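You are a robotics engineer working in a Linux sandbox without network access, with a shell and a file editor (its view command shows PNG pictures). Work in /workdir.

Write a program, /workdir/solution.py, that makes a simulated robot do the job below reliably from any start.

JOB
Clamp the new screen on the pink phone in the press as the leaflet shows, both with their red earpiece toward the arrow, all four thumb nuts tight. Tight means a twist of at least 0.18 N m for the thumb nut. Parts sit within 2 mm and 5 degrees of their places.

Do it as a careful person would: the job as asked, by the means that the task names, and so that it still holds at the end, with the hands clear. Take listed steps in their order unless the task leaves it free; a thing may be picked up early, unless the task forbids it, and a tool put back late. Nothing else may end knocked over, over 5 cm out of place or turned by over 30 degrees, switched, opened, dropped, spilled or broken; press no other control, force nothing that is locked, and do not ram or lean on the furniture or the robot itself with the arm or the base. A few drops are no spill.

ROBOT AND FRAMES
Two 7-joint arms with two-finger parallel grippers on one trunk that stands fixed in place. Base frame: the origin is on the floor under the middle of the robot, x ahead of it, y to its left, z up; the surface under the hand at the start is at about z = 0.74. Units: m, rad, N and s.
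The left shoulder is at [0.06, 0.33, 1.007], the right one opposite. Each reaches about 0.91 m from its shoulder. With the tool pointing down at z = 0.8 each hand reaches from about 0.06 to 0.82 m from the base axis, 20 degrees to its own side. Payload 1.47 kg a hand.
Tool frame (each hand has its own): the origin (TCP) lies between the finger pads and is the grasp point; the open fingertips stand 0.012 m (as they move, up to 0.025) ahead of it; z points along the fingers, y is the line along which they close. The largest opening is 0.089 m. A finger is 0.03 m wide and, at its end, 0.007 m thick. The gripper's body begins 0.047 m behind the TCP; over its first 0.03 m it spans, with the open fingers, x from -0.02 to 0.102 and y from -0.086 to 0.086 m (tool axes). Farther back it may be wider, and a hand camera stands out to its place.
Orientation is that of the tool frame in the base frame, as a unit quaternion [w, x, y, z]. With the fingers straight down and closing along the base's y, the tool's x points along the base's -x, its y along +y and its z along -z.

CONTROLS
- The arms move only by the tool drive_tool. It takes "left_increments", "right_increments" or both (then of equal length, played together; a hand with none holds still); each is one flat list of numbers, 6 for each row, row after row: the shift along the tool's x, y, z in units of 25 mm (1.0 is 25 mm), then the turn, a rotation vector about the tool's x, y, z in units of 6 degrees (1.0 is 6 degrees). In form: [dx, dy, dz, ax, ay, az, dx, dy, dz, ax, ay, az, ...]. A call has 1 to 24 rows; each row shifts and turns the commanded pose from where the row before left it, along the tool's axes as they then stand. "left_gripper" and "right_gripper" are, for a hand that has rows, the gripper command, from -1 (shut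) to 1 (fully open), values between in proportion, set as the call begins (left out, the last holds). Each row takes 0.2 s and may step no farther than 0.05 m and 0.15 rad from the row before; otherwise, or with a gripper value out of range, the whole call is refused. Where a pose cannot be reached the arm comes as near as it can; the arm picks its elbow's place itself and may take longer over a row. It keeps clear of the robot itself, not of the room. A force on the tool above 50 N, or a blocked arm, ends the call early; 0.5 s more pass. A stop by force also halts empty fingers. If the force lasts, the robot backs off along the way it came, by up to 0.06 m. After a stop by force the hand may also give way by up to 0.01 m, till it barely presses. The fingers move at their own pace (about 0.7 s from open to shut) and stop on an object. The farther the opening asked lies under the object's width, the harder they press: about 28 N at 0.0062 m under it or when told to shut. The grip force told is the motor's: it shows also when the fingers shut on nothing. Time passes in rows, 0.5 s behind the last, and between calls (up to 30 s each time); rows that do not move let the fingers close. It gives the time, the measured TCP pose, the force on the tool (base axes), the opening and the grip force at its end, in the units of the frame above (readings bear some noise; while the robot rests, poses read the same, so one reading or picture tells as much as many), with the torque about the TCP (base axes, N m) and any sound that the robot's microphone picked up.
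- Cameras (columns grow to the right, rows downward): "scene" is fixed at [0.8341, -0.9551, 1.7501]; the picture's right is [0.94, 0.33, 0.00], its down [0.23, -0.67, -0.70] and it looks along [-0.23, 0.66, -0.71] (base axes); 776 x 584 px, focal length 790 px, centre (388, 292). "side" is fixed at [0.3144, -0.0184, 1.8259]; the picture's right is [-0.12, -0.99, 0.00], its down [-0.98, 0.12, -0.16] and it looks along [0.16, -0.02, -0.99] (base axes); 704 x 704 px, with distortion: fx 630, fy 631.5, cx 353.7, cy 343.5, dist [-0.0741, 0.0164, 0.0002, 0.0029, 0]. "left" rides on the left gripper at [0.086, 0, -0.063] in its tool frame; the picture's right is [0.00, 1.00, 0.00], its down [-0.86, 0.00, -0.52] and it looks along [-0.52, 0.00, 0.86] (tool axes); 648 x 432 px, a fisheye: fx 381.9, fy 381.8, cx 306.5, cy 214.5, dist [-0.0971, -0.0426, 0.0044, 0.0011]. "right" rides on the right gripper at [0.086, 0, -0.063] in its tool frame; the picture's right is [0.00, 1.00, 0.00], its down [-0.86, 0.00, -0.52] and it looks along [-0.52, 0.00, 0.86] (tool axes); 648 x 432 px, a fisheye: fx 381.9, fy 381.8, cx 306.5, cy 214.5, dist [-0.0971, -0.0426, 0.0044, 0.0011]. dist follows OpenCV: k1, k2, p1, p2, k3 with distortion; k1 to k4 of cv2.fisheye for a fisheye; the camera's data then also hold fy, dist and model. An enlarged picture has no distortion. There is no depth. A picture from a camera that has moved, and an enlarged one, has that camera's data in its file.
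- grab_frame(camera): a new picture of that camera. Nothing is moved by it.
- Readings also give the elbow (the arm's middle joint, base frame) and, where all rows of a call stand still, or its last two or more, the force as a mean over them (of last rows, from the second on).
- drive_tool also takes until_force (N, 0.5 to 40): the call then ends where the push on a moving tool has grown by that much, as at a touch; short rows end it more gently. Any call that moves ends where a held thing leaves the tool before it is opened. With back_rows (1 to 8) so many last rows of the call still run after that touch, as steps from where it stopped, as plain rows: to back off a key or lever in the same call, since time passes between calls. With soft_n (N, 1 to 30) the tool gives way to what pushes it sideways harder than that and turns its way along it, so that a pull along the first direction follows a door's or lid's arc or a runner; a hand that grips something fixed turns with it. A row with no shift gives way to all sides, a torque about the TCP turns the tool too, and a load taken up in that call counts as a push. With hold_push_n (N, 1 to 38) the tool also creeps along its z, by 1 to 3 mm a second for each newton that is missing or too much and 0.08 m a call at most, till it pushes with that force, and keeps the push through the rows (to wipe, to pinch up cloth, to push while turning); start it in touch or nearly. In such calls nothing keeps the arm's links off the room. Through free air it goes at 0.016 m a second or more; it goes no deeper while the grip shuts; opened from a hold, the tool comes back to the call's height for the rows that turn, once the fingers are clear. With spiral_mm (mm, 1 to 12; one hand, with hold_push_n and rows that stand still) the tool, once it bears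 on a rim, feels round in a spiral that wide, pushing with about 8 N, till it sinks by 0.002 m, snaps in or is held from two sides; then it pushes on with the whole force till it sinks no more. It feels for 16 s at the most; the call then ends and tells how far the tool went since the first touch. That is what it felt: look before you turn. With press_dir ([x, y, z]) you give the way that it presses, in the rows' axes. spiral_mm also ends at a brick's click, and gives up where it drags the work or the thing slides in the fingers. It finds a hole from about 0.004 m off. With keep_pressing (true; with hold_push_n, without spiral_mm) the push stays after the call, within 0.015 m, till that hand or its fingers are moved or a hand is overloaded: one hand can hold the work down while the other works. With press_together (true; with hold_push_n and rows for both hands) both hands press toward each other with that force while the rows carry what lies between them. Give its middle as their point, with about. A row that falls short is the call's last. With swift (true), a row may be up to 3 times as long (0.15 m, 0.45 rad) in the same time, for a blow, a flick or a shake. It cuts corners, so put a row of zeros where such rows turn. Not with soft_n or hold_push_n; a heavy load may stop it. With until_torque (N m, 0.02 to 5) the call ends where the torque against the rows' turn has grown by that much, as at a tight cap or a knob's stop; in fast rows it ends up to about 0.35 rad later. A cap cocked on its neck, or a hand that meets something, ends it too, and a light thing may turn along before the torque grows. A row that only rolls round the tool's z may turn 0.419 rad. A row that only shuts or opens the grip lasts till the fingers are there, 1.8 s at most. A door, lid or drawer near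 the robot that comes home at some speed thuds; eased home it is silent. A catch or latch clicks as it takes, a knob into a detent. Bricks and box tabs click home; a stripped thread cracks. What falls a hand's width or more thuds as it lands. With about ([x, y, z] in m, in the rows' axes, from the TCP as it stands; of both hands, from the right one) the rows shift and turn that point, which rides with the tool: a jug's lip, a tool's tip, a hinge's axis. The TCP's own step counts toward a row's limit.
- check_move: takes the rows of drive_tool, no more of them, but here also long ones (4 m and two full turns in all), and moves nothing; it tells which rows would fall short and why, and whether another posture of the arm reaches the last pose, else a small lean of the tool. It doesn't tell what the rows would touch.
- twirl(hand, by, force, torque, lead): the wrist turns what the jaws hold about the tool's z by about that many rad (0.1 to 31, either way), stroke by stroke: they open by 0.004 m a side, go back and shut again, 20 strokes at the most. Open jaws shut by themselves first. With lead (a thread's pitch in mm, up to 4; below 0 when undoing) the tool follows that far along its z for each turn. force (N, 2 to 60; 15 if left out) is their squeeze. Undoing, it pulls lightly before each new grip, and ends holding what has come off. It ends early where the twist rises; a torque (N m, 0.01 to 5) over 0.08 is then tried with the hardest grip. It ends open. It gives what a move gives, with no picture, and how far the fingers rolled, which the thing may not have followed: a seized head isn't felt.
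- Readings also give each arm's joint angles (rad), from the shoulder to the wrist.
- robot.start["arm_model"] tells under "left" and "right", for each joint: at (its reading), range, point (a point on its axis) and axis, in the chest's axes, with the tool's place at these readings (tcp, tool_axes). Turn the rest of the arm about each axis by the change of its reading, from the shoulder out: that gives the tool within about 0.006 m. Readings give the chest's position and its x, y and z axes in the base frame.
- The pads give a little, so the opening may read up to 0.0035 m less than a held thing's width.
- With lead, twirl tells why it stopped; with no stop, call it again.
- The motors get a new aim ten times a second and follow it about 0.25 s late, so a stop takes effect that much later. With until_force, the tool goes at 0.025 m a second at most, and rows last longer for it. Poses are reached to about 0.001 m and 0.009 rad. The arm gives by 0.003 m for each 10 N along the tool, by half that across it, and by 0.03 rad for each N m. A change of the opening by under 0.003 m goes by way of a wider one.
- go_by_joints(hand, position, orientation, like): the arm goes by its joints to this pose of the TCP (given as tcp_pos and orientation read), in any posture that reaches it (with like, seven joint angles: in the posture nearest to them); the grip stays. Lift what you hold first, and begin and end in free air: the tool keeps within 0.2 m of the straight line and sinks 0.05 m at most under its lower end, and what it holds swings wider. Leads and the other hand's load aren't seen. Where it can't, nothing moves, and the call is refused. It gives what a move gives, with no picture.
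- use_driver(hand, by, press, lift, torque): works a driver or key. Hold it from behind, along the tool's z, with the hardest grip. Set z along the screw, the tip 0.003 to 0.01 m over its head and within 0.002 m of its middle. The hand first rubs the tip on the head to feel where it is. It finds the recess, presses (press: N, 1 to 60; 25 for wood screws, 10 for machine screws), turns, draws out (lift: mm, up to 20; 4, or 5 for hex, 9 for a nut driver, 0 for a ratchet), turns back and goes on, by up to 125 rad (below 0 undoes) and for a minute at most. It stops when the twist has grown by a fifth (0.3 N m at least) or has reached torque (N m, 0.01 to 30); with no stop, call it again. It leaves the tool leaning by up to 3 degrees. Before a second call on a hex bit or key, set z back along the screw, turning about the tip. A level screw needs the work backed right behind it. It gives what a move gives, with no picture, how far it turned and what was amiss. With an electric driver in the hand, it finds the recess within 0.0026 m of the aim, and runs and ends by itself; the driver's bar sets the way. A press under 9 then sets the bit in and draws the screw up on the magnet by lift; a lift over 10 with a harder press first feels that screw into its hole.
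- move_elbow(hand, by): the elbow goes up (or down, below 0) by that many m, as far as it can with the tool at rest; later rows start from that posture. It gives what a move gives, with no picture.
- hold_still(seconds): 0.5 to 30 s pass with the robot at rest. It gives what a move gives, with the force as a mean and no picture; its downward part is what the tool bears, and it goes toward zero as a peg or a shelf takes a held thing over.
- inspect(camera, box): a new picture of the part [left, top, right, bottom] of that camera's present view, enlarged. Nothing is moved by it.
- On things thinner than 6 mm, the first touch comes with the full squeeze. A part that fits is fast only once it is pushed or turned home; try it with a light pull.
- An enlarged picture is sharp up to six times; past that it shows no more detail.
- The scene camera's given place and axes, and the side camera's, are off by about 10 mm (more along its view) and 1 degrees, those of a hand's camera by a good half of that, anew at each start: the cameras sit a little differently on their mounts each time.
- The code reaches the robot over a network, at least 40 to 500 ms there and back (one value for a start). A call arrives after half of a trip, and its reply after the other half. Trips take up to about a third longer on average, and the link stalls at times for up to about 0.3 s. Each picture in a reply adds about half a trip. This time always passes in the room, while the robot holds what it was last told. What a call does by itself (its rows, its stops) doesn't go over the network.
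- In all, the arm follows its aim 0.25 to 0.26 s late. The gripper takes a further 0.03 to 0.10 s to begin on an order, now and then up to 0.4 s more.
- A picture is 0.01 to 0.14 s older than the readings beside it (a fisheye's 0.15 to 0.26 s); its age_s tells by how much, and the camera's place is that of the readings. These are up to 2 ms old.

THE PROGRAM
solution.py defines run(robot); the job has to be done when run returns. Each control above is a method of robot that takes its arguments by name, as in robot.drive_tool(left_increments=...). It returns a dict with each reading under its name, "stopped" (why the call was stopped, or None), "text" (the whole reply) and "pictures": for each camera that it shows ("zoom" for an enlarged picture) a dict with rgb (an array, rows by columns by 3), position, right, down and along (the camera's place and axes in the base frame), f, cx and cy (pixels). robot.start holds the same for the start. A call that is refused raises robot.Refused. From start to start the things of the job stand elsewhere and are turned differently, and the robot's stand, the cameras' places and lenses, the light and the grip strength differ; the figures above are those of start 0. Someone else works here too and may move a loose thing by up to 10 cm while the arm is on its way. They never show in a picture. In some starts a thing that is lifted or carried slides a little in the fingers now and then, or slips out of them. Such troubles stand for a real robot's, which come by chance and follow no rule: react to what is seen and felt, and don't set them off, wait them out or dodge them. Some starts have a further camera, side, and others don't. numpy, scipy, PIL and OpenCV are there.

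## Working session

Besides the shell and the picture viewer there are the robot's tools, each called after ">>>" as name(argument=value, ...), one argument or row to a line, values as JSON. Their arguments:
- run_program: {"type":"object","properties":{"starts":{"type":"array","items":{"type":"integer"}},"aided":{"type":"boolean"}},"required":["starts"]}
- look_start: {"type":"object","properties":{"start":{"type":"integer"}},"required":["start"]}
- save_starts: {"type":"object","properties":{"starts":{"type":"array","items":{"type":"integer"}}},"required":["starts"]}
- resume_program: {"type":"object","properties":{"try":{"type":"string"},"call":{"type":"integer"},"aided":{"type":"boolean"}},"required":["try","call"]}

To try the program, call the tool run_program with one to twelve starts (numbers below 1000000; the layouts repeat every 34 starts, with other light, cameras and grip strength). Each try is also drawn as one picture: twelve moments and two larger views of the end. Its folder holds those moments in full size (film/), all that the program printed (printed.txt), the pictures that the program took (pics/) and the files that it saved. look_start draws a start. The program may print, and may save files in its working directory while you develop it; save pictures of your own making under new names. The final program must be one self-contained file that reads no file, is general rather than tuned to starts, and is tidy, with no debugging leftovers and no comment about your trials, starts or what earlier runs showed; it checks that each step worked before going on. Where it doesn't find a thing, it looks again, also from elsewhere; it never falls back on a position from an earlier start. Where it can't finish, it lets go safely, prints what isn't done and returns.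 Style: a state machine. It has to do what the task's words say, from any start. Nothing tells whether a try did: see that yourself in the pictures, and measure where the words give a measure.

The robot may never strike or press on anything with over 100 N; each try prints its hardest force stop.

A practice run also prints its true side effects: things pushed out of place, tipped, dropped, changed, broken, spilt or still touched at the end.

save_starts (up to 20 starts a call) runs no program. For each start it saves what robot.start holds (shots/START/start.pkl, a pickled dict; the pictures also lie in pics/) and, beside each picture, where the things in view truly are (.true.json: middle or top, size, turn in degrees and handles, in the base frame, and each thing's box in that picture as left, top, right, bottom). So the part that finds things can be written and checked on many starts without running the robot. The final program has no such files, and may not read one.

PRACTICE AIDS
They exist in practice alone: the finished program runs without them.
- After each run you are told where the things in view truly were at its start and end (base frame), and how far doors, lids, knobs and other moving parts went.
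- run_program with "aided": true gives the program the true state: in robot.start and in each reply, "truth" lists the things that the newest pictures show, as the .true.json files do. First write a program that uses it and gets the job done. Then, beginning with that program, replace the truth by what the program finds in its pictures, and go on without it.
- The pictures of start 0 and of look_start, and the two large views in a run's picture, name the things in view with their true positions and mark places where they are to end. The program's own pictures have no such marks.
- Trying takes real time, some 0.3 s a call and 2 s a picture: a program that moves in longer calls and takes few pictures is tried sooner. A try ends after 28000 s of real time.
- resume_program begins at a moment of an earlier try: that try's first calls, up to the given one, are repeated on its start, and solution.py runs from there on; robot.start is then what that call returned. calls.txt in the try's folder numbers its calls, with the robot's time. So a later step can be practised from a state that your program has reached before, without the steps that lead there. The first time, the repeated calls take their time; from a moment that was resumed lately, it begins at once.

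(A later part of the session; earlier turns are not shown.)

>>> run_program(
  starts=[0,2,7,9,10,13,14,15,38,45,46,50],
  aided=true,
)

```text
start 0: the program ran to its end; ended at 1415 s after 565 calls; force stops 0; side effects: none; picture: runs/018_start0/film.png
truly, at the start (base frame, m): green silicone pad middle [0.545, 0.295, 0.755], turned -82.0 degrees; open pink phone middle [0.636, 0.311, 0.757], turned -76.0 degrees; new screen middle [0.455, 0.28, 0.754], turned -82.0 degrees; yellow foam pad middle [0.515, -0.185, 0.757], turned -88.0 degrees; pressure plate middle [0.639, -0.378, 0.761], turned -162.0 degrees; thumb nut middle [0.373, -0.244, 0.747], turned 63.0 degrees; thumb nut middle [0.424, 0.089, 0.747], turned 87.0 degrees; thumb nut middle [0.848, -0.223, 0.747], turned -32.0 degrees; thumb nut middle [0.441, 0.036, 0.747], turned -156.0 degrees; long parts board middle [0.545, 0.295, 0.746], turned -80.0 degrees; square parts board middle [0.6, -0.225, 0.746], turned -90.0 degrees; headphone jack middle [0.502, 0.678, 0.756], turned -91.0 degrees; earpiece middle [0.564, 0.678, 0.756], turned -91.0 degrees; fingerprint reader middle [0.626, 0.678, 0.755], turned -92.0 degrees; selfie camera middle [0.688, 0.678, 0.756], turned -91.0 degrees
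truly, at the end (base frame, m): green silicone pad middle [0.58, 0.045, 0.754], turned -90.0 degrees; open pink phone middle [0.58, 0.045, 0.761], turned -90.0 degrees; new screen middle [0.581, 0.045, 0.766], turned -90.0 degrees; yellow foam pad middle [0.58, 0.045, 0.772], turned -90.0 degrees; pressure plate middle [0.58, 0.045, 0.793], turned -90.0 degrees; thumb nut middle [0.624, 0.097, 0.791], turned 82.0 degrees; thumb nut middle [0.536, 0.097, 0.791], turned 89.0 degrees; thumb nut middle [0.536, -0.007, 0.791], turned -178.0 degrees; thumb nut middle [0.624, -0.007, 0.791], turned -111.0 degrees; earpiece middle [0.564, 0.678, 0.756], turned -91.0 degrees; headphone jack middle [0.502, 0.678, 0.756], turned -91.0 degrees; fingerprint reader middle [0.626, 0.678, 0.755], turned -92.0 degrees; narrow parts board middle [0.595, 0.74, 0.746], turned -90.0 degrees; long parts board middle [0.545, 0.295, 0.746], turned -80.0 degrees; square parts board middle [0.6, -0.225, 0.746], turned -90.0 degrees
a thumb nut holds 0.32 N m
a thumb nut holds 0.30 N m
a thumb nut holds 0.32 N m
a thumb nut holds 0.27 N m
the screen is clamped
real 1720s calls 565

start 2: the program ran to its end; ended at 1492 s after 573 calls; force stops 0; side effects: none; picture: runs/018_start2/film.png
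truly, at the start (base frame, m): green silicone pad middle [0.569, 0.324, 0.755], turned -62.0 degrees; open pink phone middle [0.649, 0.37, 0.757], turned -56.0 degrees; new screen middle [0.489, 0.278, 0.754], turned -62.0 degrees; yellow foam pad middle [0.565, -0.135, 0.757], turned -88.0 degrees; pressure plate middle [0.8, -0.198, 0.764], turned -172.0 degrees; thumb nut middle [0.807, -0.374, 0.747], turned -144.0 degrees; thumb nut middle [0.565, -0.239, 0.753], turned -173.0 degrees; thumb nut middle [0.436, -0.116, 0.747], turned 72.0 degrees; thumb nut middle [0.448, -0.284, 0.747], turned 36.0 degrees; long parts board middle [0.569, 0.324, 0.746], turned -60.0 degrees; square parts board middle [0.65, -0.175, 0.746], turned -90.0 degrees
truly, at the end (base frame, m): green silicone pad middle [0.63, 0.095, 0.754], turned -90.0 degrees; open pink phone middle [0.63, 0.095, 0.761], turned -90.0 degrees; new screen middle [0.63, 0.095, 0.766], turned -90.0 degrees; yellow foam pad middle [0.63, 0.095, 0.772], turned -90.0 degrees; pressure plate middle [0.629, 0.094, 0.793], turned -90.0 degrees; thumb nut middle [0.674, 0.043, 0.791], turned -63.0 degrees; thumb nut middle [0.586, 0.043, 0.791], turned -108.0 degrees; thumb nut middle [0.586, 0.147, 0.791], turned 100.0 degrees; thumb nut middle [0.674, 0.147, 0.791], turned 128.0 degrees; long parts board middle [0.569, 0.324, 0.746], turned -60.0 degrees; earpiece middle [0.614, 0.728, 0.756], turned -91.0 degrees; fingerprint reader middle [0.676, 0.728, 0.755], turned -92.0 degrees; selfie camera middle [0.738, 0.728, 0.756], turned -91.0 degrees; narrow parts board middle [0.645, 0.79, 0.746], turned -90.0 degrees; square parts board middle [0.65, -0.175, 0.746], turned -90.0 degrees
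GRASP: the pressure plate has left the fingers
SEAT: the thumb nut has left the fingers
a thumb nut holds 0.32 N m
a thumb nut holds 0.29 N m
a thumb nut holds 0.26 N m
a thumb nut holds 0.37 N m
the screen is clamped
real 1811s calls 573

start 7: the program ran to its end; ended at 2265 s after 872 calls; force stops 0; side effects: none; picture: runs/018_start7/film.png
truly, at the start (base frame, m): green silicone pad middle [0.643, 0.371, 0.755], turned -82.0 degrees; open pink phone middle [0.734, 0.386, 0.757], turned -77.0 degrees; new screen middle [0.552, 0.356, 0.754], turned -82.0 degrees; yellow foam pad middle [0.587, -0.073, 0.757], turned -79.0 degrees; pressure plate middle [0.624, -0.216, 0.763], turned -170.0 degrees; thumb nut middle [0.56, 0.122, 0.747], turned 26.0 degrees; thumb nut middle [0.781, -0.262, 0.747], turned 7.0 degrees; thumb nut middle [0.744, -0.15, 0.753], turned -53.0 degrees; thumb nut middle [0.697, -0.346, 0.747], turned -178.0 degrees; long parts board middle [0.643, 0.371, 0.746], turned -81.0 degrees
truly, at the end (base frame, m): green silicone pad middle [0.68, 0.145, 0.754], turned -90.0 degrees; open pink phone middle [0.68, 0.145, 0.761], turned -90.0 degrees; new screen middle [0.679, 0.145, 0.766], turned -90.0 degrees; yellow foam pad middle [0.68, 0.145, 0.772], turned -90.0 degrees; pressure plate middle [0.681, 0.145, 0.793], turned -90.0 degrees; thumb nut middle [0.724, 0.197, 0.791], turned 64.0 degrees; thumb nut middle [0.724, 0.093, 0.791], turned 31.0 degrees; thumb nut middle [0.636, 0.093, 0.791], turned -85.0 degrees; thumb nut middle [0.636, 0.197, 0.791], turned -43.0 degrees; long parts board middle [0.643, 0.371, 0.746], turned -81.0 degrees; narrow parts board middle [0.695, 0.84, 0.746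], turned -90.0 degrees
GRASP: the pressure plate has left the fingers
GRASP: the pressure plate has left the fingers
SEAT: the thumb nut has left the fingers
SEAT: the thumb nut has left the fingers
SEAT: the thumb nut has left the fingers
SEAT: the thumb nut has left the fingers
SEAT: the thumb nut has left the fingers
GRASP: the thumb nut has left the fingers
a thumb nut holds 0.40 N m
a thumb nut holds 0.27 N m
a thumb nut holds 0.27 N m
a thumb nut holds 0.31 N m
the screen is clamped
real 2630s calls 872

start 9: the program ran to its end; ended at 900 s after 450 calls; force stops 0; side effects: none; picture: runs/018_start9/film.png
truly, at the start (base frame, m): green silicone pad middle [0.589, 0.37, 0.755], turned -89.0 degrees; open pink phone middle [0.681, 0.374, 0.757], turned -84.0 degrees; new screen middle [0.497, 0.366, 0.754], turned -89.0 degrees; yellow foam pad middle [0.565, -0.085, 0.757], turned -88.0 degrees; pressure plate middle [0.65, -0.298, 0.76], turned 10.0 degrees; thumb nut middle [0.412, -0.242, 0.747], turned 143.0 degrees; thumb nut middle [0.765, 0.112, 0.747], turned -173.0 degrees; thumb nut middle [0.858, -0.223, 0.747], turned 25.0 degrees; thumb nut middle [0.449, -0.087, 0.747], turned -156.0 degrees; square parts board middle [0.65, -0.125, 0.746], turned -90.0 degrees; long parts board middle [0.589, 0.37, 0.746], turned -88.0 degrees
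truly, at the end (base frame, m): green silicone pad middle [0.63, 0.145, 0.754], turned 90.0 degrees; open pink phone middle [0.63, 0.145, 0.761], turned -90.0 degrees; new screen middle [0.63, 0.145, 0.766], turned -90.0 degrees; yellow foam pad middle [0.63, 0.145, 0.772], turned -90.0 degrees; pressure plate middle [0.629, 0.145, 0.793], turned -90.0 degrees; thumb nut middle [0.586, 0.197, 0.793], turned 2.0 degrees; thumb nut middle [0.416, 0.108, 0.752], turned -119.0 degrees; thumb nut middle [0.858, -0.223, 0.747], turned 25.0 degrees; thumb nut middle [0.586, 0.093, 0.792], turned 13.0 degrees; long parts board middle [0.589, 0.37, 0.746], turned -88.0 degrees; headphone jack middle [0.552, 0.778, 0.756], turned -91.0 degrees; narrow parts board middle [0.645, 0.84, 0.746], turned -90.0 degrees
GRASP: the pressure plate has been moved
SEAT: the thumb nut has left the fingers
APPROACH: the right arm cannot follow its way
RECOVER: the right arm cannot follow its way
RECOVER: the right arm cannot follow its way
RECOVER: the right arm cannot follow its way
RECOVER: the right arm cannot follow its way
RECOVER: the right arm cannot follow its way
RECOVER: the right arm cannot follow its way
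RECOVER: the right arm cannot follow its way
RECOVER: the right arm cannot follow its way
RECOVER: the right arm cannot follow its way
RECOVER: the right arm cannot follow its way
RECOVER: the right arm cannot follow its way
RECOVER: the right arm cannot follow its way
RECOVER: the right arm cannot follow its way
RECOVER: the right arm cannot follow its way
RECOVER: the right arm cannot follow its way
RECOVER: the right arm cannot follow its way
RECOVER: the right arm cannot follow its way
GIVE_UP: the right arm cannot follow its way
not done: 4 tight thumb nuts
real 1178s calls 450

start 10: the program ran to its end; ended at 2338 s after 854 calls; force stops 0; side effects: none; picture: runs/018_start10/film.png
truly, at the start (base frame, m): green silicone pad middle [0.551, 0.354, 0.755], turned -93.0 degrees; open pink phone middle [0.643, 0.352, 0.757], turned -87.0 degrees; new screen middle [0.459, 0.356, 0.754], turned -93.0 degrees; yellow foam pad middle [0.498, -0.136, 0.757], turned -85.0 degrees; pressure plate middle [0.616, -0.055, 0.766], turned -5.0 degrees; thumb nut middle [0.527, -0.252, 0.753], turned 145.0 degrees; thumb nut middle [0.41, 0.134, 0.747], turned -106.0 degrees; thumb nut middle [0.689, 0.119, 0.747], turned -28.0 degrees; thumb nut middle [0.779, -0.097, 0.747], turned 82.0 degrees; long parts board middle [0.551, 0.354, 0.746], turned -91.0 degrees; square parts board middle [0.585, -0.171, 0.746], turned -87.0 degrees
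truly, at the end (base frame, m): green silicone pad middle [0.58, 0.145, 0.754], turned 90.0 degrees; open pink phone middle [0.58, 0.145, 0.761], turned -90.0 degrees; new screen middle [0.58, 0.145, 0.766], turned -90.0 degrees; yellow foam pad middle [0.58, 0.145, 0.772], turned -90.0 degrees; pressure plate middle [0.579, 0.145, 0.793], turned 90.0 degrees; thumb nut middle [0.536, 0.093, 0.791], turned -128.0 degrees; thumb nut middle [0.624, 0.093, 0.791], turned -78.0 degrees; thumb nut middle [0.624, 0.197, 0.791], turned 0.0 degrees; thumb nut middle [0.536, 0.197, 0.791], turned 126.0 degrees; long parts board middle [0.551, 0.354, 0.746], turned -91.0 degrees; earpiece middle [0.564, 0.778, 0.756], turned -91.0 degrees; headphone jack middle [0.502, 0.778, 0.756], turned -91.0 degrees; fingerprint reader middle [0.626, 0.778, 0.755], turned -92.0 degrees; selfie camera middle [0.688, 0.778, 0.756], turned -91.0 degrees; narrow parts board middle [0.595, 0.84, 0.746], turned -90.0 degrees; square parts board middle [0.585, -0.171, 0.746], turned -87.0 degrees
PROVE: a nut is not yet tight
PROVE: a nut is not yet tight
PROVE: a nut is not yet tight
a thumb nut holds 0.28 N m
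PROVE: a nut is not yet tight
not done: 3 tight thumb nuts
real 2680s calls 854

start 13: the program ran to its end; ended at 1768 s after 653 calls; force stops 0; side effects: none; picture: runs/018_start13/film.png
truly, at the start (base frame, m): green silicone pad middle [0.551, 0.281, 0.755], turned -68.0 degrees; open pink phone middle [0.635, 0.317, 0.757], turned -63.0 degrees; new screen middle [0.466, 0.244, 0.754], turned -68.0 degrees; yellow foam pad middle [0.557, -0.116, 0.757], turned -89.0 degrees; pressure plate middle [0.719, -0.036, 0.769], turned 155.0 degrees; thumb nut middle [0.653, -0.336, 0.747], turned 172.0 degrees; thumb nut middle [0.684, -0.27, 0.753], turned 130.0 degrees; thumb nut middle [0.838, -0.265, 0.747], turned -140.0 degrees; thumb nut middle [0.558, -0.334, 0.747], turned 21.0 degrees; long parts board middle [0.551, 0.281, 0.746], turned -67.0 degrees; square parts board middle [0.642, -0.158, 0.746], turned -91.0 degrees
truly, at the end (base frame, m): green silicone pad middle [0.63, 0.095, 0.754], turned -90.0 degrees; open pink phone middle [0.63, 0.095, 0.761], turned -90.0 degrees; new screen middle [0.63, 0.095, 0.766], turned -90.0 degrees; yellow foam pad middle [0.63, 0.095, 0.772], turned -90.0 degrees; pressure plate middle [0.631, 0.095, 0.793], turned 90.0 degrees; thumb nut middle [0.586, 0.043, 0.791], turned -129.0 degrees; thumb nut middle [0.586, 0.147, 0.791], turned -162.0 degrees; thumb nut middle [0.674, 0.147, 0.791], turned -75.0 degrees; thumb nut middle [0.674, 0.043, 0.791], turned 29.0 degrees; earpiece middle [0.614, 0.728, 0.756], turned -91.0 degrees; fingerprint reader middle [0.676, 0.728, 0.755], turned -92.0 degrees; long parts board middle [0.551, 0.281, 0.746], turned -67.0 degrees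; selfie camera middle [0.738, 0.728, 0.756], turned -91.0 degrees; narrow parts board middle [0.645, 0.79, 0.746], turned -90.0 degrees; square parts board middle [0.642, -0.158, 0.746], turned -91.0 degrees
SEAT: the thumb nut has left the fingers
SET_ASIDE: the thumb nut has left the fingers
a thumb nut holds 0.27 N m
a thumb nut holds 0.31 N m
a thumb nut holds 0.27 N m
a thumb nut holds 0.28 N m
the screen is clamped
real 2183s calls 653

start 14: the program ran to its end; ended at 1653 s after 642 calls; force stops 0; side effects: none; picture: runs/018_start14/film.png
truly, at the start (base frame, m): green silicone pad middle [0.637, 0.381, 0.755], turned -93.0 degrees; open pink phone middle [0.729, 0.378, 0.757], turned -88.0 degrees; new screen middle [0.545, 0.383, 0.754], turned -93.0 degrees; yellow foam pad middle [0.583, -0.092, 0.757], turned -94.0 degrees; pressure plate middle [0.719, -0.107, 0.77], turned -93.0 degrees; thumb nut middle [0.441, -0.042, 0.747], turned -49.0 degrees; thumb nut middle [0.774, 0.057, 0.747], turned 175.0 degrees; thumb nut middle [0.495, -0.205, 0.747], turned -24.0 degrees; thumb nut middle [0.631, 0.021, 0.747], turned 121.0 degrees; square parts board middle [0.663, -0.141, 0.746], turned -96.0 degrees
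truly, at the end (base frame, m): green silicone pad middle [0.63, 0.145, 0.754], turned 90.0 degrees; open pink phone middle [0.63, 0.145, 0.761], turned -90.0 degrees; new screen middle [0.63, 0.145, 0.766], turned -90.0 degrees; yellow foam pad middle [0.63, 0.145, 0.772], turned -90.0 degrees; pressure plate middle [0.629, 0.145, 0.793], turned -90.0 degrees; thumb nut middle [0.674, 0.197, 0.791], turned -44.0 degrees; thumb nut middle [0.674, 0.093, 0.791], turned -38.0 degrees; thumb nut middle [0.586, 0.197, 0.791], turned 0.0 degrees; thumb nut middle [0.586, 0.093, 0.791], turned 162.0 degrees; long parts board middle [0.637, 0.381, 0.746], turned -92.0 degrees; earpiece middle [0.614, 0.778, 0.756], turned -91.0 degrees; fingerprint reader middle [0.676, 0.778, 0.755], turned -92.0 degrees; selfie camera middle [0.738, 0.778, 0.756], turned -91.0 degrees; narrow parts board middle [0.645, 0.84, 0.746], turned -90.0 degrees; square parts board middle [0.663, -0.141, 0.746], turned -96.0 degrees
GRASP: the thumb nut has left the fingers
SEAT: the thumb nut has left the fingers
a thumb nut holds 0.33 N m
a thumb nut holds 0.37 N m
a thumb nut holds 0.33 N m
a thumb nut holds 0.30 N m
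the screen is clamped
real 2074s calls 642

start 15: the program ran to its end; ended at 1535 s after 566 calls; force stops 0; side effects: none; picture: runs/018_start15/film.png
truly, at the start (base frame, m): green silicone pad middle [0.534, 0.275, 0.755], turned -87.0 degrees; open pink phone middle [0.625, 0.281, 0.757], turned -82.0 degrees; new screen middle [0.442, 0.268, 0.754], turned -87.0 degrees; yellow foam pad middle [0.536, -0.154, 0.757], turned -86.0 degrees; pressure plate middle [0.668, -0.111, 0.77], turned 65.0 degrees; thumb nut middle [0.641, -0.36, 0.747], turned -115.0 degrees; thumb nut middle [0.446, -0.087, 0.747], turned -171.0 degrees; thumb nut middle [0.711, -0.311, 0.753], turned 40.0 degrees; thumb nut middle [0.453, -0.37, 0.747], turned 44.0 degrees; long parts board middle [0.534, 0.275, 0.746], turned -86.0 degrees; square parts board middle [0.623, -0.191, 0.746], turned -88.0 degrees
truly, at the end (base frame, m): green silicone pad middle [0.58, 0.045, 0.754], turned -90.0 degrees; open pink phone middle [0.58, 0.045, 0.761], turned -90.0 degrees; new screen middle [0.58, 0.045, 0.766], turned -90.0 degrees; yellow foam pad middle [0.58, 0.045, 0.772], turned -90.0 degrees; pressure plate middle [0.579, 0.045, 0.793], turned 90.0 degrees; thumb nut middle [0.536, -0.007, 0.791], turned -62.0 degrees; thumb nut middle [0.624, 0.097, 0.791], turned -152.0 degrees; thumb nut middle [0.536, 0.097, 0.791], turned 103.0 degrees; thumb nut middle [0.624, -0.007, 0.791], turned 150.0 degrees; selfie camera middle [0.688, 0.678, 0.756], turned -91.0 degrees; narrow parts board middle [0.595, 0.74, 0.746], turned -90.0 degrees; long parts board middle [0.534, 0.275, 0.746], turned -86.0 degrees; square parts board middle [0.623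, -0.191, 0.746], turned -88.0 degrees
a thumb nut holds 0.31 N m
a thumb nut holds 0.32 N m
a thumb nut holds 0.34 N m
a thumb nut holds 0.28 N m
the screen is clamped
real 1874s calls 566

start 38: the program ran to its end; ended at 821 s after 466 calls; force stops 0; side effects: none; picture: runs/018_start38/film.png
truly, at the start (base frame, m): green silicone pad middle [0.599, 0.353, 0.755], turned -74.0 degrees; open pink phone middle [0.687, 0.381, 0.757], turned -68.0 degrees; new screen middle [0.511, 0.326, 0.754], turned -74.0 degrees; yellow foam pad middle [0.535, -0.13, 0.757], turned -88.0 degrees; pressure plate middle [0.672, -0.13, 0.77], turned -87.0 degrees; thumb nut middle [0.735, -0.248, 0.753], turned 170.0 degrees; thumb nut middle [0.47, -0.372, 0.747], turned 153.0 degrees; thumb nut middle [0.876, -0.148, 0.747], turned 89.0 degrees; thumb nut middle [0.763, -0.341, 0.747], turned 156.0 degrees; square parts board middle [0.62, -0.17, 0.746], turned -90.0 degrees; long parts board middle [0.599, 0.353, 0.746], turned -72.0 degrees
truly, at the end (base frame, m): green silicone pad middle [0.58, 0.095, 0.754], turned -90.0 degrees; open pink phone middle [0.58, 0.095, 0.761], turned -90.0 degrees; new screen middle [0.581, 0.095, 0.766], turned -90.0 degrees; yellow foam pad middle [0.58, 0.095, 0.772], turned -90.0 degrees; pressure plate middle [0.581, 0.095, 0.793], turned -90.0 degrees; thumb nut middle [0.536, 0.147, 0.792], turned -171.0 degrees; thumb nut middle [0.47, -0.372, 0.747], turned 153.0 degrees; thumb nut middle [0.876, -0.148, 0.747], turned 89.0 degrees; thumb nut middle [0.763, -0.341, 0.747], turned 156.0 degrees; long parts board middle [0.599, 0.353, 0.746], turned -72.0 degrees; earpiece middle [0.564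, 0.728, 0.756], turned -91.0 degrees; headphone jack middle [0.502, 0.728, 0.756], turned -91.0 degrees; narrow parts board middle [0.595, 0.79, 0.746], turned -90.0 degrees; square parts board middle [0.62, -0.17, 0.746], turned -90.0 degrees
APPROACH: the thumb nut lies where no grasp fits
APPROACH: the thumb nut lies where no grasp fits
APPROACH: the thumb nut lies where no grasp fits
APPROACH: the thumb nut lies where no grasp fits
APPROACH: the thumb nut lies where no grasp fits
APPROACH: the thumb nut lies where no grasp fits
APPROACH: the thumb nut lies where no grasp fits
APPROACH: the thumb nut lies where no grasp fits
APPROACH: the thumb nut lies where no grasp fits
APPROACH: the thumb nut lies where no grasp fits
APPROACH: the thumb nut lies where no grasp fits
APPROACH: the thumb nut lies where no grasp fits
APPROACH: the thumb nut lies where no grasp fits
APPROACH: the thumb nut lies where no grasp fits
APPROACH: the thumb nut lies where no grasp fits
APPROACH: the thumb nut lies where no grasp fits
APPROACH: the thumb nut lies where no grasp fits
APPROACH: the thumb nut lies where no grasp fits
APPROACH: the thumb nut lies where no grasp fits
APPROACH: the thumb nut lies where no grasp fits
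APPROACH: the thumb nut lies where no grasp fits
not done: 4 tight thumb nuts
real 1149s calls 466

start 45: the program ran to its end; ended at 1906 s after 659 calls; force stops 0; side effects: none; picture: runs/018_start45/film.png
truly, at the start (base frame, m): green silicone pad middle [0.633, 0.307, 0.755], turned -92.0 degrees; open pink phone middle [0.725, 0.306, 0.757], turned -87.0 degrees; new screen middle [0.541, 0.308, 0.754], turned -92.0 degrees; yellow foam pad middle [0.565, -0.135, 0.757], turned -88.0 degrees; pressure plate middle [0.726, -0.055, 0.769], turned -119.0 degrees; thumb nut middle [0.431, -0.13, 0.747], turned -67.0 degrees; thumb nut middle [0.756, -0.218, 0.753], turned -161.0 degrees; thumb nut middle [0.841, -0.212, 0.747], turned -97.0 degrees; thumb nut middle [0.583, -0.311, 0.751], turned -60.0 degrees; long parts board middle [0.633, 0.307, 0.746], turned -91.0 degrees; square parts board middle [0.65, -0.175, 0.746], turned -90.0 degrees
truly, at the end (base frame, m): green silicone pad middle [0.63, 0.094, 0.754], turned -90.0 degrees; open pink phone middle [0.631, 0.095, 0.761], turned -90.0 degrees; new screen middle [0.63, 0.095, 0.766], turned -90.0 degrees; yellow foam pad middle [0.63, 0.095, 0.772], turned -90.0 degrees; pressure plate middle [0.631, 0.095, 0.793], turned -90.0 degrees; thumb nut middle [0.674, 0.147, 0.791], turned 50.0 degrees; thumb nut middle [0.674, 0.043, 0.791], turned -84.0 degrees; thumb nut middle [0.586, 0.147, 0.791], turned -77.0 degrees; thumb nut middle [0.586, 0.043, 0.791], turned 104.0 degrees; headphone jack middle [0.552, 0.728, 0.756], turned -91.0 degrees; earpiece middle [0.614, 0.728, 0.756], turned -91.0 degrees; long parts board middle [0.633, 0.307, 0.746], turned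 -91.0 degrees; fingerprint reader middle [0.676, 0.728, 0.755], turned -92.0 degrees; selfie camera middle [0.738, 0.728, 0.756], turned -91.0 degrees; narrow parts board middle [0.645, 0.79, 0.746], turned -90.0 degrees; square parts board middle [0.65, -0.175, 0.746], turned -90.0 degrees
GRASP: the thumb nut has been moved
APPROACH: the thumb nut lies where no grasp fits
APPROACH: the thumb nut lies where no grasp fits
APPROACH: the thumb nut lies where no grasp fits
APPROACH: the thumb nut lies where no grasp fits
APPROACH: the thumb nut lies where no grasp fits
a thumb nut holds 0.39 N m
a thumb nut holds 0.29 N m
a thumb nut holds 0.42 N m
a thumb nut holds 0.31 N m
the screen is clamped
real 2230s calls 659

start 46: the program ran to its end; ended at 1530 s after 618 calls; force stops 0; side effects: none; picture: runs/018_start46/film.png
truly, at the start (base frame, m): green silicone pad middle [0.523, 0.354, 0.755], turned -90.0 degrees; open pink phone middle [0.615, 0.357, 0.757], turned -85.0 degrees; new screen middle [0.431, 0.352, 0.754], turned -90.0 degrees; yellow foam pad middle [0.555, -0.165, 0.757], turned -94.0 degrees; pressure plate middle [0.523, -0.366, 0.761], turned 5.0 degrees; thumb nut middle [0.66, -0.287, 0.753], turned -78.0 degrees; thumb nut middle [0.542, 0.079, 0.747], turned -142.0 degrees; thumb nut middle [0.522, -0.003, 0.747], turned 81.0 degrees; thumb nut middle [0.651, -0.044, 0.747], turned -86.0 degrees; long parts board middle [0.523, 0.354, 0.746], turned -88.0 degrees; leaflet middle [0.83, 0.217, 0.873], turned -90.0 degrees; square parts board middle [0.635, -0.214, 0.746], turned -96.0 degrees
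truly, at the end (base frame, m): green silicone pad middle [0.63, 0.095, 0.754], turned 90.0 degrees; open pink phone middle [0.63, 0.094, 0.761], turned -90.0 degrees; new screen middle [0.63, 0.095, 0.766], turned -90.0 degrees; yellow foam pad middle [0.63, 0.095, 0.772], turned -90.0 degrees; pressure plate middle [0.63, 0.094, 0.793], turned -90.0 degrees; thumb nut middle [0.586, 0.043, 0.791], turned 15.0 degrees; thumb nut middle [0.674, 0.147, 0.791], turned -119.0 degrees; thumb nut middle [0.674, 0.043, 0.791], turned 92.0 degrees; thumb nut middle [0.586, 0.147, 0.791], turned -77.0 degrees; long parts board middle [0.523, 0.354, 0.746], turned -88.0 degrees; square parts board middle [0.635, -0.214, 0.746], turned -96.0 degrees; leaflet middle [0.83, 0.217, 0.873], turned -90.0 degrees
SEAT: the pressure plate has left the fingers
a thumb nut holds 0.33 N m
a thumb nut holds 0.28 N m
a thumb nut holds 0.30 N m
a thumb nut holds 0.28 N m
the screen is clamped
real 1933s calls 618

start 50: the program ran to its end; ended at 2177 s after 911 calls; force stops 0; side effects: none; picture: runs/018_start50/film.png
truly, at the start (base frame, m): green silicone pad middle [0.623, 0.351, 0.755], turned -78.0 degrees; open pink phone middle [0.713, 0.372, 0.757], turned -72.0 degrees; new screen middle [0.534, 0.329, 0.754], turned -78.0 degrees; yellow foam pad middle [0.544, -0.126, 0.757], turned -77.0 degrees; pressure plate middle [0.698, -0.093, 0.77], turned 100.0 degrees; thumb nut middle [0.652, -0.384, 0.747], turned -41.0 degrees; thumb nut middle [0.738, -0.356, 0.747], turned -11.0 degrees; thumb nut middle [0.808, 0.101, 0.747], turned 4.0 degrees; thumb nut middle [0.613, -0.164, 0.753], turned 12.0 degrees; long parts board middle [0.623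, 0.351, 0.746], turned -76.0 degrees; square parts board middle [0.635, -0.151, 0.746], turned -80.0 degrees
truly, at the end (base frame, m): green silicone pad middle [0.68, 0.095, 0.754], turned -90.0 degrees; open pink phone middle [0.68, 0.094, 0.761], turned -90.0 degrees; new screen middle [0.68, 0.095, 0.766], turned -90.0 degrees; yellow foam pad middle [0.68, 0.094, 0.772], turned -90.0 degrees; pressure plate middle [0.68, 0.095, 0.793], turned 90.0 degrees; thumb nut middle [0.636, 0.147, 0.791], turned 23.0 degrees; thumb nut middle [0.724, 0.043, 0.791], turned 64.0 degrees; thumb nut middle [0.724, 0.147, 0.791], turned 33.0 degrees; thumb nut middle [0.636, 0.043, 0.791], turned 79.0 degrees; long parts board middle [0.623, 0.351, 0.746], turned -76.0 degrees; headphone jack middle [0.602, 0.728, 0.756], turned -91.0 degrees; earpiece middle [0.664, 0.728, 0.756], turned -91.0 degrees; fingerprint reader middle [0.726, 0.728, 0.755], turned -92.0 degrees; selfie camera middle [0.788, 0.728, 0.756], turned -91.0 degrees; narrow parts board middle [0.695, 0.79, 0.746], turned -90.0 degrees; square parts board middle [0.635, -0.151, 0.746], turned -80.0 degrees
PROVE: a nut is not yet tight
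a thumb nut holds 0.29 N m
a thumb nut holds 0.27 N m
PROVE: a nut is not yet tight
a thumb nut holds 0.30 N m
PROVE: a nut is not yet tight
a thumb nut holds 0.30 N m
the screen is clamped
real 2621s calls 911
```

```bash
cd /workdir; ls; ls runs | tail -30; wc -l src/*.py dev/*.py; cat build.sh
```

```text
build.sh
dev
lay.py
mont.py
pics
runs
shots
showlog.py
solution.py
src
src_v1
src_v2
src_v3
start0
v
010_start6
011_start0
011_start1
011_start4
012_start1
013_start1
013_start11
013_start12
013_start16
013_start3
013_start4
013_start5
013_start6
013_start8
014_start11
015_start12
016_start16
017_start4
018_start0
018_start10
018_start13
018_start14
018_start15
018_start2
018_start38
018_start45
018_start46
018_start50
018_start7
018_start9
   557 src/a_sight.py
   103 src/b_bench.py
   200 src/c_arm.py
   206 src/d_plan.py
   528 src/e_job.py
    64 dev/ba.py
    21 dev/cases.py
    46 dev/exp_base.py
    19 dev/exp_dims.py
    54 dev/geo.py
    79 dev/hooks.py
    21 dev/log.py
    13 dev/mk_nuts.py
    24 dev/off.py
    45 dev/resume.py
    21 dev/rig.py
  1594 dev/sol.py
    12 dev/t1.py
    39 dev/t2.py
    27 dev/t3.py
    24 dev/t_close.py
    49 dev/t_dims.py
    38 dev/t_fit.py
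    20 dev/t_leaf.py
    31 dev/t_nut.py
    18 dev/t_nut2.py
    16 dev/t_nut3.py
    21 dev/t_nut4.py
    17 dev/t_nut5.py
    18 dev/t_plan.py
    10 dev/t_plan2.py
    14 dev/t_plate.py
    19 dev/t_search.py
     7 dev/t_show.py
    13 dev/t_why.py
  3988 total
#!/bin/sh
# build.sh [extra dev files...]: sol.py is the clean program; solution.py also gets the extras
cd /workdir && cat src/[a-z]_*.py > dev/sol.py
if [ "$1" != "none" ]; then cat dev/sol.py "$@" > solution.py; fi
```

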